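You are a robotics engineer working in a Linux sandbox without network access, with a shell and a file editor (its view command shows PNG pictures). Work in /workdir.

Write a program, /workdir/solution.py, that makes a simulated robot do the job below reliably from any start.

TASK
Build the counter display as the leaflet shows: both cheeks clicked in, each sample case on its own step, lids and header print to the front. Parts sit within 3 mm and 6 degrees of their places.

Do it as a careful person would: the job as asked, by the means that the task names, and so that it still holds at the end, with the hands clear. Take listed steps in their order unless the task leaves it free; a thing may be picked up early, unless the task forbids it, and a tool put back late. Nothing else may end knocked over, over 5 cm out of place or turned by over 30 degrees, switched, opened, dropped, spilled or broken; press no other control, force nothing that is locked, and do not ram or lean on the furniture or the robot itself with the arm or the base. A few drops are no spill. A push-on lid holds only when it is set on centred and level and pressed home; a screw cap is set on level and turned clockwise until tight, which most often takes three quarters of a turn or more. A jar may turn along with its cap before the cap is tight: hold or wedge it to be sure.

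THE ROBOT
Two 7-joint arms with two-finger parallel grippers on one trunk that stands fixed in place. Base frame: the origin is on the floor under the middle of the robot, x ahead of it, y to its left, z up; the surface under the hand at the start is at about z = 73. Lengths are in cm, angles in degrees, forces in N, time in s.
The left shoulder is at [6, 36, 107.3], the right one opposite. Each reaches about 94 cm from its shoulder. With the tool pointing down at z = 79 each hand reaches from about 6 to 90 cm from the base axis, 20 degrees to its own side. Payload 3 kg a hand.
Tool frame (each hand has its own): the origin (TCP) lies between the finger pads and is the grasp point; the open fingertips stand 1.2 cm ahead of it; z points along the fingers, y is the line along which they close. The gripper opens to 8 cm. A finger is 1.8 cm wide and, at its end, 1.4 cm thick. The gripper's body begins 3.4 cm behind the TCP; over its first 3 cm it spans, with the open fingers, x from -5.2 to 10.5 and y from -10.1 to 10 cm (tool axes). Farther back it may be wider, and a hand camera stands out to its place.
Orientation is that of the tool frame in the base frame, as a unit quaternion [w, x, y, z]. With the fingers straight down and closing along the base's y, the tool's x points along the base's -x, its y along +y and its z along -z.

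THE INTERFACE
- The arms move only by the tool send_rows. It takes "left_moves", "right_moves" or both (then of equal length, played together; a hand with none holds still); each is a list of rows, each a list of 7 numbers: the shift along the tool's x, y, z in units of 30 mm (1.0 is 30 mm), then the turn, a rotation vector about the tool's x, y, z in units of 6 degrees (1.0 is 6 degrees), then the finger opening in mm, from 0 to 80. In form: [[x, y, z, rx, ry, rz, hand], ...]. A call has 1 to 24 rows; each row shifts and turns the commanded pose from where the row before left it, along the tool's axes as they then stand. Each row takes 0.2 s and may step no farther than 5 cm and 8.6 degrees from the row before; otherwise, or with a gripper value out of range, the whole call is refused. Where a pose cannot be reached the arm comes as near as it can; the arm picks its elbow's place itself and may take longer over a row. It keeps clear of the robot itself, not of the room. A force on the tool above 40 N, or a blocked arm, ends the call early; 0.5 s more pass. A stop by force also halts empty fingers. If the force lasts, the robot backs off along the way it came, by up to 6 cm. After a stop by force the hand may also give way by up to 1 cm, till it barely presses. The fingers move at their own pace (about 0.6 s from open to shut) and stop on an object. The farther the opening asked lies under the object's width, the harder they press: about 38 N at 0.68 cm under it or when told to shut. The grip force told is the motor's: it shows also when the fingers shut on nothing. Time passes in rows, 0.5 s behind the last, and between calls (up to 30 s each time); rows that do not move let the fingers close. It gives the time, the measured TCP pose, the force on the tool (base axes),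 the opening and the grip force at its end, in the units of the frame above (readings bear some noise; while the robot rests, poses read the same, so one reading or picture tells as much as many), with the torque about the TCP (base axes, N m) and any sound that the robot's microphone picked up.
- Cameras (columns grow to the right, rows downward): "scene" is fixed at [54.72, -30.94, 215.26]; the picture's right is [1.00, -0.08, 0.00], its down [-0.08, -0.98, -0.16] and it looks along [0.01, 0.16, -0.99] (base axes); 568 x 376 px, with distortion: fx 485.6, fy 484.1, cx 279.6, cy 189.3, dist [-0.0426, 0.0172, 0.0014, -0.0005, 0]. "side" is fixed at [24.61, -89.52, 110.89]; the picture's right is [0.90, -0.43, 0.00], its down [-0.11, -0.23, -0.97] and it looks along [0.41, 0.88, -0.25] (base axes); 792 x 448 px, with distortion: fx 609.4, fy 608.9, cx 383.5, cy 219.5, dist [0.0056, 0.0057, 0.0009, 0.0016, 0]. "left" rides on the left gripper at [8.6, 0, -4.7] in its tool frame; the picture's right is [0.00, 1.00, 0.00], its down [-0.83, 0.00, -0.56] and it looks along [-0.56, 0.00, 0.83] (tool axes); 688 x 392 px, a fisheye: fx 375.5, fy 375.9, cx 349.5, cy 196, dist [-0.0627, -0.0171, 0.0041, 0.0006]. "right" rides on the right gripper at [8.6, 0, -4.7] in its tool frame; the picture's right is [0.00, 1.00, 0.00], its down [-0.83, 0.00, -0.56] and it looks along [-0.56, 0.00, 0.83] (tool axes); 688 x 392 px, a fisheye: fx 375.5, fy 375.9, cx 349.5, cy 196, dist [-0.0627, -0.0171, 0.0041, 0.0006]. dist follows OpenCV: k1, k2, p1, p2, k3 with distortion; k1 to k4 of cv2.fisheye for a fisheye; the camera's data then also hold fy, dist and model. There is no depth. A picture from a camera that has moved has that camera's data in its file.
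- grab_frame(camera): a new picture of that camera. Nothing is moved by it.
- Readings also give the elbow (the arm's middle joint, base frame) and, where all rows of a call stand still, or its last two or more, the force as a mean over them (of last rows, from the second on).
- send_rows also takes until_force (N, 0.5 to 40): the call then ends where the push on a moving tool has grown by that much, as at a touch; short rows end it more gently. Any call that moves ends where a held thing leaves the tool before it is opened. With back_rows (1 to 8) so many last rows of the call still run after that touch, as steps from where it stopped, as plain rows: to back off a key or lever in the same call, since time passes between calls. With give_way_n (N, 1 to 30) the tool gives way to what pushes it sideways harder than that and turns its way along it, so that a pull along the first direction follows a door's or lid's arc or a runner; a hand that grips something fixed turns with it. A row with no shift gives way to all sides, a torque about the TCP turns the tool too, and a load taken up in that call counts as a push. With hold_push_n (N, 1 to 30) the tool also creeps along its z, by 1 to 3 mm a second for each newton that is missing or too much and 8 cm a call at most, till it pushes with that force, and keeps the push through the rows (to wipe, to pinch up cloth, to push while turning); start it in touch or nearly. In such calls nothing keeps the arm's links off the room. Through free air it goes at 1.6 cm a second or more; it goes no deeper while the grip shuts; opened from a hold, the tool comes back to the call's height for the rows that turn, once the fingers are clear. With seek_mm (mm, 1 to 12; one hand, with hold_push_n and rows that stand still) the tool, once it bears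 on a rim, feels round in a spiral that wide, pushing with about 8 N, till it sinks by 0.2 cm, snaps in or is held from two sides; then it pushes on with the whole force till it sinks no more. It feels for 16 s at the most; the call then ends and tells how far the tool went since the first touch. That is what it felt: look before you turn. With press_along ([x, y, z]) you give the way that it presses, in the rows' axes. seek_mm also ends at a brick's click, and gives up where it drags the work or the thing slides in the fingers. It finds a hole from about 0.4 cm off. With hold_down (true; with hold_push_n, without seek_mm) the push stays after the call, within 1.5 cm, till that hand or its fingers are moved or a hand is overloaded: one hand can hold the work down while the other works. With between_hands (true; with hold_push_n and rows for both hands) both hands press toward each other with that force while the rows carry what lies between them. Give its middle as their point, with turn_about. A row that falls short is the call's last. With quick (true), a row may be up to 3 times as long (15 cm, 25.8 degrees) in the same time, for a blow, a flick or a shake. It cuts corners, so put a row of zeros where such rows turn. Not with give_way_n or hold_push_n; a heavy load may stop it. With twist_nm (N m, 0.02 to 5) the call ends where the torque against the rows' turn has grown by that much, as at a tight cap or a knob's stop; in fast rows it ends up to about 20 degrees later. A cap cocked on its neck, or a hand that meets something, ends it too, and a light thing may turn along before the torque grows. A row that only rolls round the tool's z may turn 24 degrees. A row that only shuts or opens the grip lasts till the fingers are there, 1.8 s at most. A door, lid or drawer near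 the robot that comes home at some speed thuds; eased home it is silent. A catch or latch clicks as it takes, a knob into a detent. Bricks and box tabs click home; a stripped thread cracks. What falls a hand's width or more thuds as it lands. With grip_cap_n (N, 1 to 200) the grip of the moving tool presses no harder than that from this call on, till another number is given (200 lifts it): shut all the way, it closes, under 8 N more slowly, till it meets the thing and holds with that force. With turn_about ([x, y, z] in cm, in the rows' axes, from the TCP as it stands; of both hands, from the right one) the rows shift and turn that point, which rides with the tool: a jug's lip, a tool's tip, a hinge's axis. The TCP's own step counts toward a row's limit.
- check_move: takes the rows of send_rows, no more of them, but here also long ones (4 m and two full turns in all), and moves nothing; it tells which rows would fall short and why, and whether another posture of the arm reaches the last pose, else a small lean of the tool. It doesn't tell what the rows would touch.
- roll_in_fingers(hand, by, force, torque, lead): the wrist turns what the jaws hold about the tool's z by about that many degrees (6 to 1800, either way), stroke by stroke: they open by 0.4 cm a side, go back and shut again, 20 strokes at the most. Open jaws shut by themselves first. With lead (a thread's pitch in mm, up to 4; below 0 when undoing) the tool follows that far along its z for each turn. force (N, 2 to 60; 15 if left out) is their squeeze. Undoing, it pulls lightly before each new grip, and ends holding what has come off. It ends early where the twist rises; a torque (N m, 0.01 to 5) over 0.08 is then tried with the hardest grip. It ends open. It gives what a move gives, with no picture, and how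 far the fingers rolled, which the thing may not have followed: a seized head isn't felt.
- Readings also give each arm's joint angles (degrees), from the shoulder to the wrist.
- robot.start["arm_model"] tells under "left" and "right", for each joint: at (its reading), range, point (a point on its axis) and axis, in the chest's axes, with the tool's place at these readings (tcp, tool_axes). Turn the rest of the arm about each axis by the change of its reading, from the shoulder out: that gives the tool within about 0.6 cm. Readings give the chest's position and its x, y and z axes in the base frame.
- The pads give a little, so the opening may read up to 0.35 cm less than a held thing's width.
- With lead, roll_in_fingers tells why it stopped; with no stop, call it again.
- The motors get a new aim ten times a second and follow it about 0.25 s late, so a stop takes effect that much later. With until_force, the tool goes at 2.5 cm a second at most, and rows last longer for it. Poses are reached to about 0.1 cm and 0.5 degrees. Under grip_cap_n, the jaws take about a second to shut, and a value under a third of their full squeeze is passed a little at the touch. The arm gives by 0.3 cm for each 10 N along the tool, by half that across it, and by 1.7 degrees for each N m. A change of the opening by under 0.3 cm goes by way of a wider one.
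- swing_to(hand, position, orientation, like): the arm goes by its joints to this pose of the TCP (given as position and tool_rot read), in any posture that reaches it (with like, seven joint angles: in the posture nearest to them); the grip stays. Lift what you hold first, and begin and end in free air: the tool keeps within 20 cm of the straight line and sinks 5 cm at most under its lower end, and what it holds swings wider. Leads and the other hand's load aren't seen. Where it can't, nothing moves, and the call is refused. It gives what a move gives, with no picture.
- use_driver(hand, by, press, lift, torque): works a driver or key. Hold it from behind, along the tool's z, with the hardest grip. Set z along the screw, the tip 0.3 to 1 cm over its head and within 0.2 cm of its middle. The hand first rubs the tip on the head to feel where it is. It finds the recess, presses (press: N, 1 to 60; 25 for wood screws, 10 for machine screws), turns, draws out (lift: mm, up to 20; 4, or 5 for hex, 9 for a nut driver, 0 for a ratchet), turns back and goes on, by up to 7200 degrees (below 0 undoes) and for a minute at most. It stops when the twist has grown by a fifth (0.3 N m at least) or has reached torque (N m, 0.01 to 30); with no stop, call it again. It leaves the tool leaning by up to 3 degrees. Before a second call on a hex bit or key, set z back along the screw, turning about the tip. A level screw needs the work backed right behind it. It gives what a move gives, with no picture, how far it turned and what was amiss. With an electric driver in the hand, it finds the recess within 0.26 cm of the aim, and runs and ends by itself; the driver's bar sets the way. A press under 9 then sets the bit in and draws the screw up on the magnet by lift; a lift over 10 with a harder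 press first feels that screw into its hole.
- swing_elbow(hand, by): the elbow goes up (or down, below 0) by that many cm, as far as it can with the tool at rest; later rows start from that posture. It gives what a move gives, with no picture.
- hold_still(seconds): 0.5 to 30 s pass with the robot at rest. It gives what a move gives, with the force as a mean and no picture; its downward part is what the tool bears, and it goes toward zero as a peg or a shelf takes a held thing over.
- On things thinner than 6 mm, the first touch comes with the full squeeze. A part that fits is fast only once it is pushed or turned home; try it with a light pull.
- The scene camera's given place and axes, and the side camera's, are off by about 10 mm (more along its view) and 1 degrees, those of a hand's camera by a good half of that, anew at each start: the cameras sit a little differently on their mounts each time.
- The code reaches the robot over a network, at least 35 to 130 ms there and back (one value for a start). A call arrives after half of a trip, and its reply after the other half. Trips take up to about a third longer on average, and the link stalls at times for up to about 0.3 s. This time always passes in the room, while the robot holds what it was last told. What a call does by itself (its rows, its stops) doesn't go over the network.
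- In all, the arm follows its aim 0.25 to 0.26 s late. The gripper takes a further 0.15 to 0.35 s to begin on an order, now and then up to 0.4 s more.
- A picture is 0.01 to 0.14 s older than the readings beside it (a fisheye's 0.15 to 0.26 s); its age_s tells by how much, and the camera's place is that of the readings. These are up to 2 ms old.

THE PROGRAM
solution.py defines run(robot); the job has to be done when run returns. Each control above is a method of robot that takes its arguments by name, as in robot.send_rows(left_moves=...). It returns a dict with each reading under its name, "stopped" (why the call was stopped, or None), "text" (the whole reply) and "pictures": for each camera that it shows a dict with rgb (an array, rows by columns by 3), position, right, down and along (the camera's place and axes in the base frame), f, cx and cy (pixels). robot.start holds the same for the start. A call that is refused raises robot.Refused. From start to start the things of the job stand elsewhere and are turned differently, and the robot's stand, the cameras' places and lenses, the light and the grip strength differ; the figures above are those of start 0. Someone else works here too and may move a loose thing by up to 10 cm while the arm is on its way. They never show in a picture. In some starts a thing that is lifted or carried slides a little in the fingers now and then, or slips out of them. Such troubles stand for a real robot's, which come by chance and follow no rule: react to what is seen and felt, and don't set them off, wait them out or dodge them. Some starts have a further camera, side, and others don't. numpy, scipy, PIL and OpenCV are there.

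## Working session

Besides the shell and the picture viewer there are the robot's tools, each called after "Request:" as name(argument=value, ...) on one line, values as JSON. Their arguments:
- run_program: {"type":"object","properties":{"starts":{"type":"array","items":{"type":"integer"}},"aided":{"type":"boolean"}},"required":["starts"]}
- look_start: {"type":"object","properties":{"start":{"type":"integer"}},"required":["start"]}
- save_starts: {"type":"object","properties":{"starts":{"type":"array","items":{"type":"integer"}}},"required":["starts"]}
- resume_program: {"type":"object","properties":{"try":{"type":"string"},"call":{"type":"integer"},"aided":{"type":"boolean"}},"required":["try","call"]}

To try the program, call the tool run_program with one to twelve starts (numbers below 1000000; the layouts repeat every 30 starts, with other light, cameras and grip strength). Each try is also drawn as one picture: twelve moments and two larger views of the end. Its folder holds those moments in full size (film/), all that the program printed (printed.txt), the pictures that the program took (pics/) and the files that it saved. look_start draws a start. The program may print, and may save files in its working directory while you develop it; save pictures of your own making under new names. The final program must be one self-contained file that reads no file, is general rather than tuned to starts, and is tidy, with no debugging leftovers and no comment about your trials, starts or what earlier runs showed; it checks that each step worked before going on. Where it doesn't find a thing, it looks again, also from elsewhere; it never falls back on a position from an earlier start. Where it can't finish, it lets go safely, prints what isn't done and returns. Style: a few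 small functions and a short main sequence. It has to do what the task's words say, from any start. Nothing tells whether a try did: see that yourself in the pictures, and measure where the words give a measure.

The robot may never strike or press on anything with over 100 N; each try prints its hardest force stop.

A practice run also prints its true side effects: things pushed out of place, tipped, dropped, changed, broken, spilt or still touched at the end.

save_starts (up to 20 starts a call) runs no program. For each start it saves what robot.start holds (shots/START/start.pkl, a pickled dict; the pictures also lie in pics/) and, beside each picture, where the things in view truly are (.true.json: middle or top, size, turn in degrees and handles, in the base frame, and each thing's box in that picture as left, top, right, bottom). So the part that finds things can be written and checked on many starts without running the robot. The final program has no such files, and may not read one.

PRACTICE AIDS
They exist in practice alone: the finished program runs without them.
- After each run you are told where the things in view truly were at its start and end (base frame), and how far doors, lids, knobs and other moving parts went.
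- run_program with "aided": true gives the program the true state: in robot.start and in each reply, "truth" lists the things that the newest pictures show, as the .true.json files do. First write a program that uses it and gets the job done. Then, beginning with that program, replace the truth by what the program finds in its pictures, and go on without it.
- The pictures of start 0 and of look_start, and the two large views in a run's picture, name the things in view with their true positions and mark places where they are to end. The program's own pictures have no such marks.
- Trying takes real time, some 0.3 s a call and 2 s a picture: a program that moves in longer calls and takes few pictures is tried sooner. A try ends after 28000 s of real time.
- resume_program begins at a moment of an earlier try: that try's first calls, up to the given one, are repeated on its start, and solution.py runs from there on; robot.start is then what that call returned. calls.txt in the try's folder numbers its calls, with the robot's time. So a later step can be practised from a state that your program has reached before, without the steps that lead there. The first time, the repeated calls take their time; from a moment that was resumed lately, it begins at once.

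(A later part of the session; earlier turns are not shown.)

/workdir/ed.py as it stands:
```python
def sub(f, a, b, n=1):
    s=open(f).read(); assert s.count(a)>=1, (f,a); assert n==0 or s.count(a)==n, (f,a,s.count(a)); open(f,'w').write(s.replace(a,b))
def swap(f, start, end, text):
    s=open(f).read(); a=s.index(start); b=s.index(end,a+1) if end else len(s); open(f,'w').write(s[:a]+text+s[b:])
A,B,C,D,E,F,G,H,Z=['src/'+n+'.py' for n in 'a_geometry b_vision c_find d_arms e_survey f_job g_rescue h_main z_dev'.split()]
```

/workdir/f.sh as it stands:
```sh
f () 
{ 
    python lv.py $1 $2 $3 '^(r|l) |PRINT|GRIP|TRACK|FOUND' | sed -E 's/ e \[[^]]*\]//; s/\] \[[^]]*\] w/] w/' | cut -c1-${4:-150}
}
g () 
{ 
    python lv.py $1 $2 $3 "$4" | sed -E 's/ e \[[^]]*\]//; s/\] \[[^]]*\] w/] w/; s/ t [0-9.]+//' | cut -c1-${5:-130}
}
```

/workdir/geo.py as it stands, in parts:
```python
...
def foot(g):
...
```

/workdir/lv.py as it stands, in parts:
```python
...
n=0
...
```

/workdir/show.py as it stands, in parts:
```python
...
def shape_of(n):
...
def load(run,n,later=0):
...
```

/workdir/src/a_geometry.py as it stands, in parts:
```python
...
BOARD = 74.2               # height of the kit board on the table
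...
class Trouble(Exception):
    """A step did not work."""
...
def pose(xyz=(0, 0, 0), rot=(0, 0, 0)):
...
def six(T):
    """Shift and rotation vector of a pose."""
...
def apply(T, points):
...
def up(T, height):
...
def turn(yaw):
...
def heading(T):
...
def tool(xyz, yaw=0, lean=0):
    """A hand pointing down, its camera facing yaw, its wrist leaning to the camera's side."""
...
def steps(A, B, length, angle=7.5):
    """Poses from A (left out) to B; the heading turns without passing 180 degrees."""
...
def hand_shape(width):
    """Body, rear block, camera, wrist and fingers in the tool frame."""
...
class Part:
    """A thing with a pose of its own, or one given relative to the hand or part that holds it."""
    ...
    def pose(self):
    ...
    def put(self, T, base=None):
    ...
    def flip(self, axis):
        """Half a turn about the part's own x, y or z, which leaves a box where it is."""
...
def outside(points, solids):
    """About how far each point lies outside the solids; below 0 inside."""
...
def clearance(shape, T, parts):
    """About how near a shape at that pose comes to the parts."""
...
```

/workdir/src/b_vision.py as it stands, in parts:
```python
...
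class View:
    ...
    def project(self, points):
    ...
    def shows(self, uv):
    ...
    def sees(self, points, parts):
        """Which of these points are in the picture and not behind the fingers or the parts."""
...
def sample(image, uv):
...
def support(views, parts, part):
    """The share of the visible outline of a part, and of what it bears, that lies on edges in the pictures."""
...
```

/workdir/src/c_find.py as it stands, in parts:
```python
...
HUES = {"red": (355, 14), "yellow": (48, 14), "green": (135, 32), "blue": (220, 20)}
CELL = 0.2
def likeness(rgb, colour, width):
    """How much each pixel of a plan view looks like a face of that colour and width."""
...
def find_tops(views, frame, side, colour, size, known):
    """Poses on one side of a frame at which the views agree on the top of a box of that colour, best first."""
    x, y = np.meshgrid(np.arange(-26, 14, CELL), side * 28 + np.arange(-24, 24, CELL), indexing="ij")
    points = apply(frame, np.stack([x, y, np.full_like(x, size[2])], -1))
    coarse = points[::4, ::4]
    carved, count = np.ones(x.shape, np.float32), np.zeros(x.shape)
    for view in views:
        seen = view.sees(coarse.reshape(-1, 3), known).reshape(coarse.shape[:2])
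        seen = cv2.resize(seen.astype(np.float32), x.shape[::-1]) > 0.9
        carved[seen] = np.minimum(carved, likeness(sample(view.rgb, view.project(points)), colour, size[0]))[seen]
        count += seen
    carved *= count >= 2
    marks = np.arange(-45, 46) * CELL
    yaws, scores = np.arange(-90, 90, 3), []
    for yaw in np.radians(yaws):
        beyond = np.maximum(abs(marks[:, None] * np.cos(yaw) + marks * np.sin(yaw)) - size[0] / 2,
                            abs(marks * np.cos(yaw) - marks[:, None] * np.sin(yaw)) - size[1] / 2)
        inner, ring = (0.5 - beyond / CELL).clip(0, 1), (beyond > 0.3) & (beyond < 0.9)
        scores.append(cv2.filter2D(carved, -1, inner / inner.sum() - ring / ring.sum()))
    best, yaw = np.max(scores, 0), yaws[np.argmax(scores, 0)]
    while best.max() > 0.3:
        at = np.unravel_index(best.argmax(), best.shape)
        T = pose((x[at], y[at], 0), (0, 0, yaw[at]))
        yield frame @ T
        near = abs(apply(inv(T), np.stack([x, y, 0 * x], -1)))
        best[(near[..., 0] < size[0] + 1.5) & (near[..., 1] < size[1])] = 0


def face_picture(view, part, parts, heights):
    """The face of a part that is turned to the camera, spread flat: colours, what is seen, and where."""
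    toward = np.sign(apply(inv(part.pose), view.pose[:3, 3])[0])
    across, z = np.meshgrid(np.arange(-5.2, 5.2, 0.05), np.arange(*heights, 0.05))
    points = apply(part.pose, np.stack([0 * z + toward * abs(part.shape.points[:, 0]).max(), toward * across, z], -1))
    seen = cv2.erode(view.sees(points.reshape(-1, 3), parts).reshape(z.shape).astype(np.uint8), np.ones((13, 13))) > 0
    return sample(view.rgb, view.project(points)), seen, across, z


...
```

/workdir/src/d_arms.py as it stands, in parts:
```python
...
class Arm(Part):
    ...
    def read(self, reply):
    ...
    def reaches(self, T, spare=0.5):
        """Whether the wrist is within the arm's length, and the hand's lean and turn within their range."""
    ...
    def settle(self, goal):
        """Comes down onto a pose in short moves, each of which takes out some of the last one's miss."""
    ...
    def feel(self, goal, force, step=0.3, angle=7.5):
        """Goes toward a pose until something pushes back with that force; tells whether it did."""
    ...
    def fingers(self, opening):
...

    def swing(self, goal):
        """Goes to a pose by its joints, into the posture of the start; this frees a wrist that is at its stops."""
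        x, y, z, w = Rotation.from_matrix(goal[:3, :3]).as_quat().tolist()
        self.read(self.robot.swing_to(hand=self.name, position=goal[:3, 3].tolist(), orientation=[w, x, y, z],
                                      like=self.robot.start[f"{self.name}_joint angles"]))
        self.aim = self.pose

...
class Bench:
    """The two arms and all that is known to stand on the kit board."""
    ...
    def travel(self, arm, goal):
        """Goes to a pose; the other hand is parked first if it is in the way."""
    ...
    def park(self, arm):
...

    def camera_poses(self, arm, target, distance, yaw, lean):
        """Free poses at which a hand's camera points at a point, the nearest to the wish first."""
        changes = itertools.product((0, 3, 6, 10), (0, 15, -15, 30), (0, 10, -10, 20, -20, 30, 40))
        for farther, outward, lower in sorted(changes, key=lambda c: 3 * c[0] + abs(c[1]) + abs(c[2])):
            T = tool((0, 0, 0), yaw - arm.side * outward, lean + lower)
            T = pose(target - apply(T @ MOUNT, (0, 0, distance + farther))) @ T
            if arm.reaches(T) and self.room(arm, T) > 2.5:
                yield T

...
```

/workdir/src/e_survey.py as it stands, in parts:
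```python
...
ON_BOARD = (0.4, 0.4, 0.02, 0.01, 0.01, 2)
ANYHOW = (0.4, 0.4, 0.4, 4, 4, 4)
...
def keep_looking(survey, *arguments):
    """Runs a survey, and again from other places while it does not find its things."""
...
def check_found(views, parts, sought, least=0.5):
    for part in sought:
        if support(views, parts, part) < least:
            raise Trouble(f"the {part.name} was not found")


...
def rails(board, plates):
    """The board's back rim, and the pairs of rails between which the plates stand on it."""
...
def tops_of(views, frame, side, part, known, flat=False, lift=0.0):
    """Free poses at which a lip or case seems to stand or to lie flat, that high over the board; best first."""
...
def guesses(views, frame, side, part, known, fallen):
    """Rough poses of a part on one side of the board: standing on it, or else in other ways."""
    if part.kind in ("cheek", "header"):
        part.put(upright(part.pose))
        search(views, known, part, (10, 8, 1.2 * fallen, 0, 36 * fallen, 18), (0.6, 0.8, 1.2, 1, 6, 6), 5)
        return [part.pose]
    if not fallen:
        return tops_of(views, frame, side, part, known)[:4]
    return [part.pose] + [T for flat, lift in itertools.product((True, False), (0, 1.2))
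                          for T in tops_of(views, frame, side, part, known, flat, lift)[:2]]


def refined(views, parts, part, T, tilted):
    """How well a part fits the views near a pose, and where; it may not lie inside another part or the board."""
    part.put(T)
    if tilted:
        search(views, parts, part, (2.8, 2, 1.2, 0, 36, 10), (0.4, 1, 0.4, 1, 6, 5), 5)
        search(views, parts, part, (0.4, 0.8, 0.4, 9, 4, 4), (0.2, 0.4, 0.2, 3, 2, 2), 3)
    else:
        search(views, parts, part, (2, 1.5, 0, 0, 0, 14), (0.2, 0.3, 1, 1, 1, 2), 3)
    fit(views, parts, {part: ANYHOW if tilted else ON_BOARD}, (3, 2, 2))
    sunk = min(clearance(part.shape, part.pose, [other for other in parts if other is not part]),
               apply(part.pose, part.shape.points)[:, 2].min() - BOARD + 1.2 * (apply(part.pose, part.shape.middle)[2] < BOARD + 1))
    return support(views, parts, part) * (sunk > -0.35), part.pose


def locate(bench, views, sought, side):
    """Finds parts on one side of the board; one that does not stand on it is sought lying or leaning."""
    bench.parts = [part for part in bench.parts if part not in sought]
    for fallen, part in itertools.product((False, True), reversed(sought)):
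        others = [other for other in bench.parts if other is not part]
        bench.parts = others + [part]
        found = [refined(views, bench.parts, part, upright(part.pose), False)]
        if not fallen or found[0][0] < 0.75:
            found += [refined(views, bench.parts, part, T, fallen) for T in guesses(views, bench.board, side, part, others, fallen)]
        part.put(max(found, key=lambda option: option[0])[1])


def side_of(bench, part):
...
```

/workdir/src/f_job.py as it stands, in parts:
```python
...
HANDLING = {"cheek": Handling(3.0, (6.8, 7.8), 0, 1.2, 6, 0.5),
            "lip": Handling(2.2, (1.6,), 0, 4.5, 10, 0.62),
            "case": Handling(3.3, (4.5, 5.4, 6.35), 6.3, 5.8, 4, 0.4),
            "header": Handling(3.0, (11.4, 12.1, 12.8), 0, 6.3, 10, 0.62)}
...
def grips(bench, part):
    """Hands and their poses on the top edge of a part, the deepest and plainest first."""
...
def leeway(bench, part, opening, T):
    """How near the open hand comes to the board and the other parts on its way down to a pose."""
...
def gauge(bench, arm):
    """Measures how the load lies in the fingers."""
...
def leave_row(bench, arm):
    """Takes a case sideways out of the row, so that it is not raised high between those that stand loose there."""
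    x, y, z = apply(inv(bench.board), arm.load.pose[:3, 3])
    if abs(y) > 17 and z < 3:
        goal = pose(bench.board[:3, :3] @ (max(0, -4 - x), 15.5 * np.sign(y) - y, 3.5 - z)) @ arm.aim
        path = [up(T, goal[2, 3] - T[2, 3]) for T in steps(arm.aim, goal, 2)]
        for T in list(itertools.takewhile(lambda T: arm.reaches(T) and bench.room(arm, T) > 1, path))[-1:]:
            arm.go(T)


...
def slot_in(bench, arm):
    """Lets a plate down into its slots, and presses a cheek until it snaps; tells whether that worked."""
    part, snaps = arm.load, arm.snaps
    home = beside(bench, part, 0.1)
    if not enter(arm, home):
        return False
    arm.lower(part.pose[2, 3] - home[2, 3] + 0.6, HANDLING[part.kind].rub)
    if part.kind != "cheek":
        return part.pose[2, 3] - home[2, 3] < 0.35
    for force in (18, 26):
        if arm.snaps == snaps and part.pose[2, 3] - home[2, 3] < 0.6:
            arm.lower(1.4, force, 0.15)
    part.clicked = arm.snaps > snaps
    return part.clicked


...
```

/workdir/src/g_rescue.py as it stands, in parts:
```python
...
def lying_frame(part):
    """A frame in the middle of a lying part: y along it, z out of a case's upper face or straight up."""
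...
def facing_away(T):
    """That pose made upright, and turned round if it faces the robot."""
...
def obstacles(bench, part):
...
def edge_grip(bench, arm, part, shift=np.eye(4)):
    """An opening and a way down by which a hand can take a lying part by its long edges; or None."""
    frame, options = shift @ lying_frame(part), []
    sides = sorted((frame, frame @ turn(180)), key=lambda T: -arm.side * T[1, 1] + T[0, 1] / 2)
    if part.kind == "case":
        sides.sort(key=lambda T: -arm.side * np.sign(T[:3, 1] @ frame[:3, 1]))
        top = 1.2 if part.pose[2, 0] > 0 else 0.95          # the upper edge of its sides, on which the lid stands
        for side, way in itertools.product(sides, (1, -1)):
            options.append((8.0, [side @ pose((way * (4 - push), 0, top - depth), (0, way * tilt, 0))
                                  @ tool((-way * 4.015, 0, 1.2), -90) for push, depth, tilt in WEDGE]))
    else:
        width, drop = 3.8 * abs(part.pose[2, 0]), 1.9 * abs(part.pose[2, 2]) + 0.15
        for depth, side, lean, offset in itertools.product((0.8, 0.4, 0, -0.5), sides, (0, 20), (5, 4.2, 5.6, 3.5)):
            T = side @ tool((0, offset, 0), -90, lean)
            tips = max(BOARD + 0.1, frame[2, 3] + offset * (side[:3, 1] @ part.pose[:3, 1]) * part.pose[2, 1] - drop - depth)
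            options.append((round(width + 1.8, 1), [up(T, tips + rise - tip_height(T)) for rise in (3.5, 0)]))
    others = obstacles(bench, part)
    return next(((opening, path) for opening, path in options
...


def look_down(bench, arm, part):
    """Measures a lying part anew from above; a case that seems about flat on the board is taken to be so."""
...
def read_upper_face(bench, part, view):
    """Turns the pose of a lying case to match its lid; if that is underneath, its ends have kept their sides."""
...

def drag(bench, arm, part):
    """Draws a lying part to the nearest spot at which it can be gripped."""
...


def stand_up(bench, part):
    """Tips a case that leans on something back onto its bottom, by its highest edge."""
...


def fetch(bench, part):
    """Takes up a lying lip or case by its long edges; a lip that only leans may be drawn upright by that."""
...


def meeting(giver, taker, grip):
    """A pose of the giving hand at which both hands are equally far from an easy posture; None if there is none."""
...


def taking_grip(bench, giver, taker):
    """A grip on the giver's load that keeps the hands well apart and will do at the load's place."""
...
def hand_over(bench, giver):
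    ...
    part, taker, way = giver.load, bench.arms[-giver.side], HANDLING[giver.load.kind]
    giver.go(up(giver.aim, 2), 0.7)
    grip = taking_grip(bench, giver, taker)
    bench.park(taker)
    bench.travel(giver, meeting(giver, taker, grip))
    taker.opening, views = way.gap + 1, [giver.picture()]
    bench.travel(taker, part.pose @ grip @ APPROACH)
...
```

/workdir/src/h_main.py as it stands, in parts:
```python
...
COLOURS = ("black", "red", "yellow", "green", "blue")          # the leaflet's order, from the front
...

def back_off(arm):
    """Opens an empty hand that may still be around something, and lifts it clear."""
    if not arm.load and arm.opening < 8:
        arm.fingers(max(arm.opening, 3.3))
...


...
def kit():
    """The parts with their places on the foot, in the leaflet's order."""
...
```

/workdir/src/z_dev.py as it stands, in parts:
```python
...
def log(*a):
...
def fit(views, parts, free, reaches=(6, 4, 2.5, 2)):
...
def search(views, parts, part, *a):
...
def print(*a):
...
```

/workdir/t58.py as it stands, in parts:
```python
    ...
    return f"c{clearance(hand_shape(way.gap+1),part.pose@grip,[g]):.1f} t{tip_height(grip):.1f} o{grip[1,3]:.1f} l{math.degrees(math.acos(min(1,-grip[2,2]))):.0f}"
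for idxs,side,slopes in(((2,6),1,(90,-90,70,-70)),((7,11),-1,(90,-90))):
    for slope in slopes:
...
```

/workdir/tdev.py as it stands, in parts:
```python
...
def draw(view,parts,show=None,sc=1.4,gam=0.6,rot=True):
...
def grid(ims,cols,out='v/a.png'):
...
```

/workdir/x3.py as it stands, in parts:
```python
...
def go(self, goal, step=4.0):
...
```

```bash
cd /workdir && cat > t61.py <<'EOF'
# list relocate sequences
import re,glob,pickle
ev=[]
for run in sorted(glob.glob('runs/02[0-9]_*')):
    L=open(run+'/log.txt').read().split('\n'); seq=[]; fresh=True; trouble=''
    for l in L:
        if l.startswith('PRINT') and 'slipped' in l: fresh=True; trouble=l
        if l.startswith('pic') and 'relocate' in l: seq.append(int(l.split()[1]))
        if l.startswith('FOUND') and seq:
            name=re.search(r"\('([^']+)'",l).group(1)
            if fresh and len(seq)>=5: ev.append((run[5:],seq[-5:],name))
            seq=[]; fresh=False
pickle.dump(ev,open('ev.pkl','wb'))
for i,e in enumerate(ev): print(i,e[0],e[1][0],e[2],end=' | ')
EOF
python t61.py
cat > t62.py <<'EOF'
# locate benchmark: t62.py i j k...
from show import *
ev=pickle.load(open('ev.pkl','rb'))
class Rb: start=pickle.load(open('shots/0/start.pkl','rb'))
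def setup(i):
    run,ns,name=ev[i]; V=[load(run,n) for n in ns]; views=[v[0] for v in V]; P=V[-1][1]
    b=Bench(Rb); b.foot=P[0]; b.parts=P; 
    first=pickle.load(open(f'runs/{run}/p020.pkl','rb'))['state'][0]; b.board=first[0][1]
    T={}
    for v in views:
        for t in v.truth: T[(t['name'],tuple(np.round(t['centre'],0)))]=t
    for p in P[1:]: p.place=np.eye(4)
    def err(p):
        key={'case': p.name.split()[0] + ' sample', 'lip': 'lip'}.get(p.kind, p.name); c=apply(p.pose,(0,0,p.shape.size[2]/2))
        ts=[t for t in T.values() if key in t['name']]
        if not ts: return 99,None
        t=min(ts,key=lambda t:norm(c-t['centre'])); return norm(c-t['centre']),t
    cands=[p for p in P if p.name==name and p.base is None]
    if not cands: return None
    part=max(cands,key=lambda p:err(p)[0])
    return b,views,part,err
if __name__=='__main__':
  ims=[]
  for i in (map(int,sys.argv[1:]) if sys.argv[1:] else range(len(ev))):
    s=setup(i)
    if not s: continue
    b,views,part,err=s; side=side_of(b,part); t0=time.process_time()
    loose=[o for o in b.parts if o.place is not None and o.base is None and side_of(b,o)==side]
    sought=[o for o in loose if o is part or support(views,b.parts,o)<0.5]
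    locate(b,views,sought,side)
    out=[]
    for p in sought:
        e,t=err(p); dup=min([norm((p.pose-o.pose)[:3,3]) for o in b.parts if o is not p])<1
        out.append(f"{'*'*(p is part)}{p.name} sup {support(views,b.parts,p):.2f} err {e:.2f} tilt {math.degrees(math.acos(min(1,p.pose[2,2]))):.0f}/{t and t['tilt']}"+' DUP'*dup+(' BAD' if e>.5 else ''))
    print(i,ev[i][0],'; '.join(out),f'cpu {time.process_time()-t0:.0f}',flush=True)
    ims.append(draw(views[1],b.parts,sc=.75))
  if ims: grid(ims,3)
EOF
export OMP_NUM_THREADS=1; n=$(python -c "import pickle;print(len(pickle.load(open('ev.pkl','rb'))))"); echo; (python t62.py $(seq 0 2 $((n-1))) > /tmp/a.txt &  python t62.py $(seq 1 2 $((n-1))) > /tmp/b.txt; wait); cat /tmp/a.txt /tmp/b.txt | sort -n
```

```text
0 020_start7 80 green case | 1 020_start7 89 green case | 2 021_start25 33 header | 3 021_start25 95 white lip | 4 021_start25 136 white lip | 5 021_start25 193 black case | 6 021_start25 281 green case | 7 021_start25 381 green case | 8 021_start4 47 header | 9 021_start4 116 white lip | 10 021_start4 136 blue case | 11 021_start4 150 green case | 12 021_start4 164 blue case | 13 022_start50 84 green case | 14 022_start53 90 header | 15 023_start74 75 blue case | 16 023_start89 42 header | 17 023_start89 91 white lip | 18 025_start100 71 yellow case | 19 025_start101 44 white lip | 20 025_start101 63 white lip | 21 025_start115 34 white lip | 22 025_start116 33 white lip | 23 025_start117 40 white lip | 24 026_start120 41 white lip | 25 026_start120 59 white lip | 26 026_start120 84 black case | 27 026_start120 137 red case | 28 026_start121 36 white lip | 29 026_start121 49 white lip | 30 026_start121 62 white lip | 31 026_start121 116 white lip | 32 026_start121 159 white lip | 33 026_start121 184 black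 case | 34 026_start121 277 blue case | 35 026_start122 38 white lip | 36 026_start122 68 white lip | 37 026_start122 81 white lip | 38 026_start122 131 red case | 39 026_start122 225 blue case | 40 026_start123 36 white lip | 41 026_start123 58 white lip | 42 026_start123 71 white lip | 43 026_start123 144 yellow case | 44 026_start123 162 green case | 45 026_start124 62 black case | 46 026_start125 43 white lip | 47 026_start125 61 white lip | Traceback (most recent call last):
  File "/workdir/t62.py", line 34, in <module>
    out.append(f"{'*'*(p is part)}{p.name} sup {support(views,b.parts,p):.2f} err {e:.2f} tilt {math.degrees(math.acos(min(1,p.pose[2,2]))):.0f}/{t and t['tilt']}"+' DUP'*dup+(' BAD' if e>.5 else ''))
                                                                                                                                                                    ~~~~~~^~~~
TypeError: can't multiply sequence by non-int of type 'numpy.bool'
Traceback (most recent call last):
  File "/workdir/t62.py", line 34, in <module>
    out.append(f"{'*'*(p is part)}{p.name} sup {support(views,b.parts,p):.2f} err {e:.2f} tilt {math.degrees(math.acos(min(1,p.pose[2,2]))):.0f}/{t and t['tilt']}"+' DUP'*dup+(' BAD' if e>.5 else ''))
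                                                                                                                                                                    ~~~~~~^~~~
TypeError: can't multiply sequence by non-int of type 'numpy.bool'
```

```bash
cd /workdir && cp -r src old/src026 && sed -i "s/' DUP'\*dup/' DUP'*int(dup)/" t62.py && python - <<'EOF'
from ed import *
swap(E,'def refined(','def locate(','''def possible(views, parts, part):
    """Whether a part can be at its pose: not in the board, not in another part, and a case where its colour shows."""
    points, others = apply(part.pose, part.shape.points), [other for other in parts if other is not part]
    lowest = BOARD - 1.2 * (apply(part.pose, part.shape.middle)[2] < BOARD + 1)          # beside the board it lies lower
    if min(clearance(part.shape, part.pose, others), points[:, 2].min() - lowest) < -0.35:
        return False
    if any((outside(apply(inv(other.pose), points), other.shape.solids) < 0.3).mean() > 0.5 for other in others):
        return False
    return part.kind != "case" or colour_share(views, others, part) > 0.25


def refined(views, parts, part, T, tilted):
    """How well a part fits the views near a pose, and where."""
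    part.put(T)
    if tilted:
        search(views, parts, part, (2.8, 2, 1.2, 0, 36, 10), (0.4, 1, 0.4, 1, 6, 5), 5)
        search(views, parts, part, (0.4, 0.8, 0.4, 9, 4, 4), (0.2, 0.4, 0.2, 3, 2, 2), 3)
    else:
        search(views, parts, part, (2, 1.5, 0, 0, 0, 14), (0.2, 0.3, 1, 1, 1, 2), 3)
    fit(views, parts, {part: ANYHOW if tilted else ON_BOARD}, (3, 2, 2))
    return support(views, parts, part) * possible(views, parts, part), part.pose


''')
sub(C,'def face_picture(','''def colour_share(views, others, case):
    """How much of a case's body, where the other parts leave it in sight, has its colour."""
    y, z = np.meshgrid(np.arange(-5, 5, CELL), np.arange(1, 7, CELL))
    points = apply(case.pose, np.stack([0 * y, y, z], -1))
    seen = [likeness(sample(view.rgb, view.project(points)), case.name.split()[0], 0).ravel()[
        view.sees(points.reshape(-1, 3), others)] for view in views]
    return np.concatenate([[0], *seen]).mean()


def face_picture(''')
sub(C,'np.arange(-26, 14, CELL)','np.arange(-26, 20, CELL)')
sub(E,'''        if support(views, parts, part) < least:
''','''        if support(views, parts, part) < least or not possible(views, parts, part):
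''')
EOF
cat > t63.py <<'EOF'
from t62 import *
for i in range(len(ev)):
    if 'case' not in ev[i][2] or i<13: continue
    b,views,part,err=setup(i); out=[]
    for p in b.parts:
        if p.kind=='case' and p.base is None and err(p)[0]<.3:
            o=[q for q in b.parts if q is not p]; nm=p.name; r=[]
            for c in COLOURS: p.name=c+' case'; r.append(colour_share(views,o,p))
            p.name=nm; k=COLOURS.index(nm.split()[0]); own=r.pop(k); out.append(f'{nm[:3]} {own:.2f}/{max(r):.2f}')
    print(i,*out)
EOF
export OMP_NUM_THREADS=1; python t63.py; (python t62.py 13 15 18 19 20 21 23 24 25 26 27 28 29 30 > /tmp/a.txt &  python t62.py 33 34 35 36 37 38 39 40 41 42 43 44 45 46 47 > /tmp/b.txt; wait); cat /tmp/a.txt /tmp/b.txt | sort -n
```

```text
13 blu 0.98/0.23 gre 0.98/0.03
15 gre 0.95/0.03
18 gre 0.98/0.00
26 blu 0.89/0.12 gre 0.95/0.01 red 0.91/0.01
27 blu 0.90/0.15 gre 0.96/0.01 yel 0.99/0.00
33 gre 0.97/0.16 yel 1.00/0.03 red 0.94/0.01 blu 0.71/0.32
34 red 1.00/0.00 yel 1.00/0.00
38 blu 0.75/0.20 gre 0.98/0.00 yel 1.00/0.00
39
43 blu 0.92/0.29 gre 0.98/0.01
44 blu 1.00/0.21
45 blu 0.82/0.30 gre 1.00/0.03 red 0.96/0.01
13 022_start50 *green case sup 0.94 err 0.05 tilt 0/0 cpu 3
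15 023_start74 *blue case sup 0.23 err 83.22 tilt 0/90 BAD; yellow case sup 0.87 err 0.12 tilt 91/90 cpu 20
18 025_start100 blue case sup 0.31 err 81.47 tilt 0/90 BAD; *yellow case sup 0.93 err 0.07 tilt 90/90 cpu 19
19 025_start101 header sup 0.85 err 0.09 tilt 2/3; *white lip sup 0.91 err 0.12 tilt 6/6 cpu 49
20 025_start101 *white lip sup 0.97 err 0.16 tilt 87/90 cpu 23
21 025_start115 *white lip sup 0.82 err 0.00 tilt 0/0 cpu 4
23 025_start117 header sup 0.78 err 0.07 tilt 2/2; *white lip sup 0.83 err 0.05 tilt 1/0 cpu 53
24 026_start120 *white lip sup 0.96 err 0.22 tilt 118/66 cpu 33
25 026_start120 *white lip sup 0.96 err 0.12 tilt 113/109 cpu 30
26 026_start120 yellow case sup 0.94 err 0.03 tilt 0/0; *black case sup 0.32 err 12.28 tilt 0/100 BAD cpu 12
27 026_start120 *red case sup 0.94 err 0.08 tilt 0/0; black case sup 0.31 err 12.39 tilt 0/100 BAD cpu 13
28 026_start121 *white lip sup 0.92 err 0.19 tilt 117/66 cpu 27
29 026_start121 *white lip sup 0.96 err 0.08 tilt 65/114 cpu 31
30 026_start121 *white lip sup 0.89 err 0.09 tilt 64/114 cpu 31
33 026_start121 *black case sup 0.86 err 0.11 tilt 6/6 cpu 21
34 026_start121 white lip sup 0.69 err 19.42 tilt 66/0 BAD; *blue case sup 0.12 err 87.50 tilt 0/90 BAD cpu 20
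35 026_start122 *white lip sup 0.92 err 0.16 tilt 88/90 cpu 21
36 026_start122 *white lip sup 0.86 err 13.66 tilt 22/90 BAD cpu 24
37 026_start122 *white lip sup 0.95 err 0.08 tilt 86/88 cpu 24
38 026_start122 *red case sup 0.65 err 0.87 tilt 106/68 BAD cpu 13
39 026_start122 *blue case sup 0.93 err 0.02 tilt 0/0; green case sup 0.35 err 28.31 tilt 0/0 BAD cpu 13
40 026_start123 *white lip sup 0.82 err 0.28 tilt 78/90 cpu 32
41 026_start123 *white lip sup 0.94 err 0.08 tilt 117/114 cpu 29
42 026_start123 header sup 0.88 err 0.09 tilt 3/3; *white lip sup 0.93 err 0.19 tilt 96/90 cpu 52
43 026_start123 *yellow case sup 0.90 err 0.05 tilt 0/0 cpu 4
44 026_start123 *green case sup 0.90 err 0.08 tilt 6/6 cpu 24
45 026_start124 yellow case sup 0.89 err 0.06 tilt 0/0; *black case sup 0.33 err 9.18 tilt 14/93 BAD cpu 12
46 026_start125 header sup 0.86 err 0.04 tilt 3/3; *white lip sup 0.96 err 0.07 tilt 64/114 cpu 52
47 026_start125 *white lip sup 0.93 err 0.07 tilt 90/90 cpu 31
```

```bash
cd /workdir && python - <<'EOF'
from ed import *
swap(C,'def colour_share(','def face_picture(','''def colour_of(views, others, case):
    """The colour that shows most where the other parts leave a case's body in sight."""
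    y, z = np.meshgrid(np.arange(-5, 5, CELL), np.arange(1, 7, CELL))
    points = apply(case.pose, np.stack([0 * y, y, z], -1))
    patches = [(sample(view.rgb, view.project(points)), view.sees(points.reshape(-1, 3), others)) for view in views]
    return max(("black", *HUES), key=lambda colour: sum(likeness(rgb, colour, 0).ravel()[seen].sum() for rgb, seen in patches))


''')
sub(E,'''    return part.kind != "case" or colour_share(views, others, part) > 0.25
''','''    return part.kind != "case" or part.name.startswith(colour_of(views, others, part))
''')
sub(E,'''    return [part.pose] + [T for flat, lift in itertools.product((True, False), (0, 1.2))
                          for T in tops_of(views, frame, side, part, known, flat, lift)[:2]]
''','''    found = [part.pose] + [T for flat, lift in itertools.product((True, False), (0, 1.2))
                           for T in tops_of(views, frame, side, part, known, flat, lift)[:2]]
    for yaw in range(0, 180, 45) if part.kind == "case" else ():         # its glossy lid may mirror the lamps
        part.put(frame @ pose((-2, 24 * side, 2), (0, 0, yaw)) @ pose((4, 0, 0), (0, -90, 0)))
        search(views, [], part, (0.8, 15, 15, 20, 0, 0), (0.8, 0.8, 0.8, 5, 1, 1), 7)
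        found.append(part.pose)
    return found
''')
sub(E,'''        part.put(max(found, key=lambda option: option[0])[1])
''','''        best = max(found, key=lambda option: option[0])
        if fallen and part.kind == "case" and best[0] < 0.85:
            found += [refined(views, bench.parts, part, best[1] @ part.flip(axis), True) for axis in range(3)]
        part.put(max(found, key=lambda option: option[0])[1])
''')
EOF
export OMP_NUM_THREADS=1; (python t62.py 26 38 15 > /tmp/a.txt &  python t62.py 45 18 33 > /tmp/b.txt; wait); cat /tmp/a.txt /tmp/b.txt | sort -n
```

```text
15 023_start74 *blue case sup 0.23 err 83.22 tilt 0/90 BAD; yellow case sup 0.87 err 0.12 tilt 91/90 cpu 67
18 025_start100 blue case sup 0.31 err 81.47 tilt 0/90 BAD; *yellow case sup 0.93 err 0.07 tilt 90/90 cpu 70
26 026_start120 yellow case sup 0.94 err 0.03 tilt 0/0; *black case sup 0.85 err 0.37 tilt 101/100 cpu 42
33 026_start121 *black case sup 0.86 err 0.11 tilt 6/6 cpu 45
38 026_start122 *red case sup 0.88 err 0.19 tilt 71/68 cpu 40
45 026_start124 yellow case sup 0.91 err 0.06 tilt 0/0; *black case sup 0.74 err 0.41 tilt 93/93 cpu 45
```

```bash
cd /workdir && cat > t64.py <<'EOF'
# plans for located fallen parts (located poses cached)
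from t62 import *
def get(i):
    b,views,part,err=setup(i); side=side_of(b,part); f=f'/tmp/loc{i}.pkl'
    if not os.path.exists(f):
        loose=[o for o in b.parts if o.place is not None and o.base is None and side_of(b,o)==side]
        locate(b,views,[o for o in loose if o is part or support(views,b.parts,o)<0.5],side)
        pickle.dump([p.pose for p in b.parts],open(f,'wb'))
    for p,T in zip(b.parts,pickle.load(open(f,'rb'))): p.put(T)
    run=ev[i][0]; first=pickle.load(open(f'runs/{run}/p023.pkl','rb'))['state'][0]
    b.rails=rails(b.board,[Part(n,shape_of(n),T) for n,T,_ in first if n.split()[-1] in('cheek','lip','header')])
    return b,views,part,err
if __name__=='__main__':
  for i in map(int,sys.argv[1:]):
    b,views,part,err=get(i); arm=b.arms[side_of(b,part)]; t0=time.process_time()
    rel=lambda T:np.r_[(inv(b.board)@T)[:3,3],heading(inv(b.board)@T)]
    out=[i,part.name,rel(lying_frame(part))]
    g=edge_grip(b,arm,part)
    if not g:
        def draw_along(bench,arm,path): out.append(f'drag {len(path)}')
        try: drag(b,arm,part); out.append(rel(lying_frame(part))); g=edge_grip(b,arm,part)
        except Trouble as t: out.append(t)
    if g: out+=['grip',g[0],rel(g[1][-1])]
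    print(*out,f'cpu {time.process_time()-t0:.0f}',flush=True)
EOF
export OMP_NUM_THREADS=1; (python t64.py 26 38 15 20 35 40 > /tmp/a.txt &  python t64.py 45 18 37 41 24 > /tmp/b.txt; wait); cat /tmp/a.txt /tmp/b.txt | sort -n
```

```text
45 black case [  -5.14  -18.49    2.33 -153.24] the black case lies where the fingers cannot get at it cpu 1
Traceback (most recent call last):
  File "/workdir/t64.py", line 21, in <module>
    try: drag(b,arm,part); out.append(rel(lying_frame(part))); g=edge_grip(b,arm,part)
         ~~~~^^^^^^^^^^^^
  File "<string>", line 103, in drag
  File "<string>", line 82, in draw_along
  File "<string>", line 141, in travel
  File "<string>", line 54, in go
  File "<string>", line 37, in send
AttributeError: type object 'Rb' has no attribute 'send_rows'
Traceback (most recent call last):
  File "/workdir/t64.py", line 21, in <module>
    try: drag(b,arm,part); out.append(rel(lying_frame(part))); g=edge_grip(b,arm,part)
         ~~~~^^^^^^^^^^^^
  File "<string>", line 103, in drag
  File "<string>", line 82, in draw_along
  File "<string>", line 141, in travel
  File "<string>", line 54, in go
  File "<string>", line 37, in send
AttributeError: type object 'Rb' has no attribute 'send_rows'
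```

```bash
cd /workdir && python - <<'EOF'
from ed import *
sub('t64.py',"        def draw_along(bench,arm,path): out.append(f'drag {len(path)}')\n","        import tdev; tdev.draw_along=lambda bench,arm,path: out.append(f'drag {len(path)}')\n")
EOF
export OMP_NUM_THREADS=1; (python t64.py 26 38 15 20 35 40 > /tmp/a.txt &  python t64.py 45 18 37 41 24 > /tmp/b.txt; wait); cat /tmp/a.txt /tmp/b.txt | sort -n
```

```text
15 blue case [-14.92 -28.43   4.     0.36] the blue case lies where the fingers cannot get at it cpu 2
18 yellow case [-8.31  0.12  5.8  -0.07] the yellow case lies where the fingers cannot get at it cpu 2
20 white lip [-2.25 18.12  1.45  0.2 ] grip 5.6 [ -2.26  21.62   1.69 -89.8 ] cpu 0
24 white lip [-2.65 22.93  1.1   0.01] grip 5.2 [-2.65 18.73  1.3  90.01] cpu 0
26 black case [ 2.03 -0.12 11.8  -0.4 ] the black case lies where the fingers cannot get at it cpu 2
35 white lip [ 1.98 31.05  1.45 -4.4 ] drag 6 [ 3.97 30.89  1.45 -4.4 ] grip 5.6 [  4.35  35.88   2.93 -94.4 ] cpu 2
37 white lip [-3.1  32.61  1.37 11.46] grip 5.5 [ -4.1   37.51   1.3  -78.54] cpu 0
38 red case [  11.4   -15.55    2.41 -179.48] grip 8.0 [ 13.63 -15.53   4.24  90.48] cpu 0
40 white lip [ 1.69 30.39  1.51 -1.3 ] grip 5.5 [  1.8   35.38   1.3  -91.3 ] cpu 0
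41 white lip [-7.21 27.14  0.96 -0.04] drag 10 [-7.21 23.14  0.96 -0.04] grip 5.2 [-7.21 18.94  1.3  89.96] cpu 2
45 black case [ -9.01 -27.77   3.99   7.83] the black case lies where the fingers cannot get at it cpu 3
```

```bash
cd /workdir && python - <<'EOF'
from ed import *
sub('t64.py',"        locate(b,views,[o for","        keep=list(b.parts); locate(b,views,[o for")
sub('t64.py',"[p.pose for p in b.parts]","[p.pose for p in keep]")
sub('t64.py',"    for p,T in zip(b.parts,","        b.parts=keep\n    for p,T in zip(b.parts,")
EOF
rm /tmp/loc{26,45,15,18}.pkl; export OMP_NUM_THREADS=1; (python t64.py 26 18 > /tmp/a.txt &  python t64.py 45 15 > /tmp/b.txt; wait); cat /tmp/a.txt /tmp/b.txt | sort -n
```

```text
15 blue case [-14.92 -28.43   4.     0.36] the blue case lies where the fingers cannot get at it cpu 2
18 yellow case [ -9.21 -27.67   1.21   2.8 ] drag 22 [ -8.72 -37.66   1.21   2.8 ] grip 8.0 [ -6.01 -37.56   2.2   92.8 ] cpu 1
26 black case [  -7.52  -18.13    2.36 -131.54] drag 23 [ -14.83  -14.32    2.36 -131.54] grip 8.0 [-16.7  -16.42   2.57 -41.27] cpu 1
45 black case [  -5.14  -18.49    2.33 -153.24] the black case lies where the fingers cannot get at it cpu 2
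```

```bash
cd /workdir && . ./f.sh; g 026_start122 86 87 '^(r|l) (hand_over|fetch)|PRINT|GRIP|WANT' 140 | sed -n 4,12p; g 026_start125 74 75 '^(r|l) (hand_over|fetch)|PRINT|GRIP|WANT' 140 | sed -n 5,14p; cat > t65.py <<'EOF'
from t62 import *
v,P,A=load('026_start122',87); b=Bench(Rb); b.foot=P[0]; b.parts=P; b.board=P[0].pose
part=[p for p in P if p.base is A['left']][0]; g=b.arms[1]; t=b.arms[-1]
g.local=g.aim=A['left'].pose; g.shape=A['left'].shape; part.put(part.pose,g); g.load=part
print(six(inv(part.local)), [ (p.name,p.base and p.base.name,(inv(b.board)@p.pose)[:3,3]) for p in P if p.kind=='lip'])
for k in range(5):
    part.place=kit()[1][k].place
    try: print(k,six(taking_grip(b,g,t)))
    except Trouble as e: print(k,e)
for a,grip in grips(b,part)[:0]: pass
gs=[gr for a,gr in grips(b,part) if a is t]
print(sum(meeting(g,t,x) is not None for x in gs), sum(clearance(hand_shape(3.2),part.pose@x,[g])>.5 for x in gs), len(gs))
easy = {side: pose(rot=(0, -25, 0)) @ tool((0, 0, 0), -90 * side) for side in (1, -1)}
print(sorted(round(norm(six(inv(easy[1]) @ easy[-1] @ inv(part.local @ x))[3:] / 2)) for x in gs)[:20])
EOF
python t65.py
```

```text
86 l fetch 1 [58.67 43.03 78.99] F [.5 -.3 -.2] w 5.53
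86 l fetch 30 {3} [58.71 42.96 75.49] F [.5 -.5 .3] w 5.53
86 l fetch 4 [58.71 42.96 75.5] F [-.4 -.1 -.9] w 3.69
86 l hand_over 3 [58.7 43 77.42] F [.7 -.2 -.6] w 3.69
86 WANT white lip [-1.21 32.99 3.15 1.18 -86.31 16.15]
86 WANT white lip [-1.21 32.99 3.15 1.18 -86.31 16.15]
86 WANT white lip [-1.21 32.99 3.15 1.18 -86.31 16.15]
86 PRINT the other hand cannot take over the white lip
87 l hand_over 3 [58.66 42.99 79.48] F [.1 .1 -.5] w 3.69
74 l fetch 30 {3} [68.86 28.4 76.02] F [-2.9 -.4 .5] w 5.24 ['touch']
74 l fetch 4 [68.89 28.36 76.38] F [-.9 .2 -1.1] w 2.22 ['the force on the tool passed its limit at 40 N (the readings are from after the st
74 l hand_over 3 [69.13 28.36 78.46] F [3.7 -.1 5.1] w .29
74 WANT white lip [3.18 27.83 2.24 .14 -64.84 .07]
74 GRIP white lip right [0 -3.5 2.94] tips 1.60 lean 10 cpu .1
74 r hand_over 12 [44.99 -42.34 110.06] F [-.3 -.6 -.3] w 2.16
74 l hand_over 2 [68.91 28.38 85.58] F [-.4 1.0 -.5] w .2
74 l hand_over 9 [56.06 .22 102.98] F [.2 .3 -.8] w .2
75 r hand_over 20 [48.16 -20.82 107.59] F [.2 -.7 .5] w 3.15
[  0.73   4.9    1.95 -75.52 -65.47  60.12] [('white lip', 'foot', array([-6. ,  0. ,  3.8])), ('white lip', None, array([-5.4 , 24.7 ,  1.95])), ('white lip', None, array([ 3.96, 30.76,  1.39])), ('white lip', 'foot', array([-2. ,  0. ,  5.8])), ('white lip', 'left', array([-1.12, 32.84,  3.15]))]
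0 the other hand cannot take over the white lip
1 the other hand cannot take over the white lip
2 the other hand cannot take over the white lip
3 the other hand cannot take over the white lip
4 [   0.     -3.5     2.94 -122.05  122.05   10.68]
133 60 266
[43, 43, 43, 43, 43, 43, 43, 43, 43, 43, 43, 43, 43, 43, 43, 43, 43, 43, 43, 43]
```

```bash
cd /workdir && cat >> t65.py <<'EOF'
goal=b.foot.pose@kit()[1][3].place
for x in gs:
    lean=math.degrees(math.acos(min(1,-x[2,2])))
    if meeting(g,t,x) is not None and lean<12 and abs(x[1,3])<3:
        print(x[:3,3],round(lean),round(heading(x)),'c %.2f'%clearance(hand_shape(3.2),part.pose@x,[g]),'lee %.2f'%leeway(b,part,2.2,goal@x),t.reaches(up(goal@x,6)))
EOF
python t65.py | tail -16
```

```text
[43, 43, 43, 43, 43, 43, 43, 43, 43, 43, 43, 43, 43, 43, 43, 43, 43, 43, 43, 43]
[0.  0.  2.8] 0 90 c -0.87 lee 0.85 True
[0.   0.   2.87] 5 90 c -0.60 lee 0.85 True
[ 0.   -1.25  2.8 ] 0 90 c 0.06 lee 0.85 True
[0.   1.25 2.8 ] 0 90 c -1.92 lee 0.85 True
[0.   0.   2.94] 10 90 c -0.27 lee 0.85 True
[ 0.   -1.25  2.87] 5 90 c 0.19 lee 0.85 True
[0.   1.25 2.87] 5 90 c -1.62 lee 0.85 True
[ 0.  -2.5  2.8] 0 90 c 0.20 lee 0.85 True
[0.  2.5 2.8] 0 90 c -1.83 lee 0.85 True
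[ 0.   -1.25  2.94] 10 90 c 0.20 lee 0.85 True
[0.   1.25 2.94] 10 90 c -1.31 lee 0.83 True
[ 0.   -2.5   2.87] 5 90 c 0.20 lee 0.85 True
[0.   2.5  2.87] 5 90 c -1.87 lee 0.85 True
[ 0.   -2.5   2.94] 10 90 c 0.18 lee 0.85 True
[0.   2.5  2.94] 10 90 c -2.02 lee 0.78 True
```

```bash
cd /workdir && python - <<'EOF'
from ed import *
swap(G,'def drag(','def stand_up(','''def drag_ways(bench, arm, part, frame):
    """Free ways of a lying part's frame to spots at which it can be gripped, the shortest first."""
    others, lie = obstacles(bench, part), inv(frame) @ part.pose
    snug = min(0, clearance(part.shape, part.pose, others)) - 0.2
    moves = itertools.product(range(-12, 13, 2), range(-14, 15, 2), {0, round(heading(inv(frame) @ bench.board) / 5) * 5})
    for across, along, yaw in sorted(moves, key=lambda move: np.abs(move) @ (1, 1, 0.1)):
        goal = frame @ pose((across, along, 0), (0, 0, yaw))
        x, y, _ = apply(inv(bench.board), goal[:3, 3])
        if (-15 < x < 14 and abs(y) < 40.5 and clearance(part.shape, goal @ lie, others) > snug
                and all(edge_grip(bench, arm, part, pose((miss, miss, 0)) @ goal @ inv(frame)) for miss in (0.4, -0.4))):
            for corner in (goal, frame @ pose((0, along, 0)), frame @ pose((across, 0, 0)), frame @ turn(yaw)):
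                path = steps(frame, corner, 0.5, 3) + steps(corner, goal, 0.5, 3)
                if all(clearance(part.shape, T @ lie, others) > snug for T in path[::2]):
                    yield [frame] + path


def drag(bench, arm, part):
    """Draws a lying part to the nearest spot at which it can be gripped."""
    frame, others = facing_away(lying_frame(part)), obstacles(bench, part)
    top = apply(inv(frame) @ part.pose, part.shape.points)[:, 2].max() + 0.15
    hands = [tool((aside * part.shape.size[2] / 6, 0, top + 1.2)) for aside in (0, 1, -1)]
    for path in drag_ways(bench, arm, part, frame):
        for hand in hands:
            if all(arm.reaches(T @ hand) and clearance(hand_shape(5.0), T @ hand, others) > 0.05 for T in path[::2]):
                draw_along(bench, arm, [T @ hand for T in path])
                part.put(path[-1] @ inv(frame) @ part.pose)
                return
    raise Trouble(f"the {part.name} lies where the fingers cannot get at it")


''')
swap(G,'def fetch(','def meeting(','''def squeezed(lip, width):
    """The pose into which shut fingers turn a lying lip about its length: upright, flat or as slanted as it lay."""
    middle = lip.pose @ (lip.flip(1) if lip.pose[2, 2] < 0 else np.eye(4)) @ pose(lip.shape.middle)
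    slant = math.degrees(math.atan2(-middle[2, 0], middle[2, 2]))
    wanted = 0 if width < 2 else slant if width < 3.62 else math.copysign(90, slant)
    return middle @ pose(rot=(0, wanted - slant, 0)) @ pose(-lip.shape.middle)


def fetch(bench, part):
    """Takes up a lying lip or case by its long edges; a lip that only leans may be drawn upright by that."""
    arm = bench.arms[side_of(bench, part)]
    if not edge_grip(bench, arm, part):
        drag(bench, arm, part)
        keep_looking(relocate, bench, part)
    view = look_down(bench, arm, part)
    if part.kind == "case":
        read_upper_face(bench, part, view)
    frame, grip = lying_frame(part), edge_grip(bench, arm, part)
    if not grip:
        raise Trouble(f"the fingers find no room at the {part.name}")
    arm.opening, path = grip
    part.origin = part.pose
    bench.travel(arm, up(path[0], 0.6))
    arm.settle(path[0])
    for T in path[1:]:
        arm.feel(T, 10 if part.kind == "case" else 3, 0.12)
    arm.fingers(0)
    hand = arm.pose
    arm.go(up(arm.aim, 2), 0.7)
    if arm.width < (7 if part.kind == "case" else 0.15):
        raise Trouble(f"the fingers missed the {part.name}")
    centred = pose(frame[:3, 0] * apply(inv(frame), hand[:3, 3])[0])
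    part.put(arm.pose @ inv(hand) @ centred @ (part.pose if part.kind == "case" else squeezed(part, arm.width)), arm)
    if part.kind == "lip" and inv(part.local)[1, 3] * arm.side < 0:
        part.local = part.local @ part.flip(2)
    arm.load, part.origin = part, hand @ part.local


''')
sub(G,"    giver.go(up(giver.aim, 2), 0.7)\n","")
sub(G,"sides, (0, 20), (5, 4.2, 5.6, 3.5))","sides, (-20, 0, 20), (5, 4.2, 5.6, 3.5))")
sub(F,"(max(0, -4 - x), 15.5","(np.clip(x, -4, 4) - x, 15.5")
sub(F,'''    if part.kind != "cheek":
        return part.pose[2, 3] - home[2, 3] < 0.35
''','''    if part.kind == "lip" and part.pose[2, 3] - home[2, 3] > 0.35:      # with both ends in, it will slide down by itself
        gauge(bench, arm)
        return apply(inv(home) @ part.pose, [(0, -6.55, 0), (0, 6.55, 0)])[:, 2].max() < HANDLING["lip"].rim - 0.8
    if part.kind != "cheek":
        return part.pose[2, 3] - home[2, 3] < 0.35
''')
sub(D,'''    def swing(self, goal):''','''    def twisted(self):
        """Whether the shoulder has turned over to the far side of its range."""
        return abs(self.reply[f"{self.name}_joint angles"][0]) > 95

    def swing(self, goal):''')
sub(D,'''    def camera_poses(''','''    def untwist(self, arm):
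        if arm.twisted() and not arm.load:
            self.park(arm)
            arm.swing(arm.aim)

    def camera_poses(''')
sub(H,'''        back_off(arm)
    keep_looking(find_foot''','''        back_off(arm)
        bench.untwist(arm)
    keep_looking(find_foot''')
sub(G,'''    bench.park(taker)
    bench.travel(giver''','''    bench.park(taker)
    bench.untwist(taker)
    bench.travel(giver''')
EOF
export OMP_NUM_THREADS=1; (python t64.py 26 38 20 35 40 > /tmp/a.txt &  python t64.py 45 18 37 41 24 > /tmp/b.txt; wait); cat /tmp/a.txt /tmp/b.txt | sort -n; sed -i 's/idxs,side,slopes in(((2,6)/idxs,side,slopes in(((2,4,5,6)/' t58.py;  time python t58.py
```

```text
18 yellow case [ -9.21 -27.67   1.21   2.8 ] drag 22 [ -8.72 -37.66   1.21   2.8 ] grip 8.0 [ -6.01 -37.56   2.2   92.8 ] cpu 1
20 white lip [-9.87 27.52  1.91 -0.01] grip 1.8 [ -9.87  33.12   1.54 -90.01] cpu 0
24 white lip [-5.27 27.51  1.9  -0.04] grip 1.8 [ -5.27  33.11   1.54 -90.04] cpu 0
26 black case [  -7.52  -18.13    2.36 -131.54] drag 22 [ -7.69 -15.31   2.36 178.46] grip 8.0 [-10.49 -15.23   2.57 -91.27] cpu 1
35 white lip [-0.69 30.65  1.93  0.2 ] drag 18 [-8.69 30.62  1.93  0.2 ] grip 1.8 [ -8.71  35.62   1.3  -89.8 ] cpu 4
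37 white lip [-7.21 24.87  1.09 -0.02] grip 5.2 [-7.21 19.87  1.54 89.98] cpu 0
38 red case [-8.14  0.39  5.79  1.06] drag 11 [-12.14   0.32   5.79   1.06] grip 8.0 [ -12.89    0.31    3.08 -120.25] cpu 0
40 white lip [-0.61 30.79  1.89  0.02] drag 19 [ 5.39 32.79  1.89  0.02] grip 1.8 [  5.39  38.39   1.54 -89.98] cpu 5
41 white lip [ 1.61 30.31  1.67  0.35] the white lip lies where the fingers cannot get at it cpu 49
45 black case [  -5.14  -18.49    2.33 -153.24] the black case lies where the fingers cannot get at it cpu 3
1 90 0 ['none', 'none', 'none', 'none', 'none', 'none', 'none', 'none', 'none', 'none', 'none', 'none']
1 -90 0 ['none', 'none', 'none', 'none', 'none', 'none', 'none', 'none', 'none', 'none', 'none', 'none']
1 70 0 ['none', 'none', 'none', 'none', 'none', 'none', 'none', 'none', 'none', 'none', 'none', 'none']
1 -70 0 ['none', 'none', 'none', 'none', 'none', 'none', 'none', 'none', 'none', 'none', 'none', 'none']
-1 90 0 ['c0.6 t6.3 o5.4 l20', 'c0.6 t6.3 o5.4 l20', 'c0.6 t6.3 o5.4 l20', 'c1.1 t6.3 o5.4 l80', 'c1.1 t6.3 o5.4 l80', 'c1.1 t6.3 o5.4 l80']
-1 90 1 ['c1.7 t4.5 o5.4 l10', 'c1.7 t4.5 o5.4 l10', 'c1.7 t4.5 o5.4 l10', 'c1.7 t4.5 o5.4 l10', 'c1.6 t4.5 o5.4 l45', 'c1.7 t4.5 o5.4 l10']
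-1 -90 0 ['c1.7 t4.5 o5.4 l10', 'c1.7 t4.5 o5.4 l10', 'c1.7 t4.5 o5.4 l10', 'c1.7 t4.5 o5.4 l10', 'c1.6 t4.5 o5.4 l45', 'c1.7 t4.5 o5.4 l10']
-1 -90 1 ['c0.6 t6.3 o5.4 l20', 'c0.6 t6.3 o5.4 l20', 'c0.6 t6.3 o5.4 l20', 'c1.1 t6.3 o5.4 l80', 'c1.1 t6.3 o5.4 l80', 'c1.1 t6.3 o5.4 l80']
real	3m17.643s
user	3m16.889s
sys	0m0.112s
```

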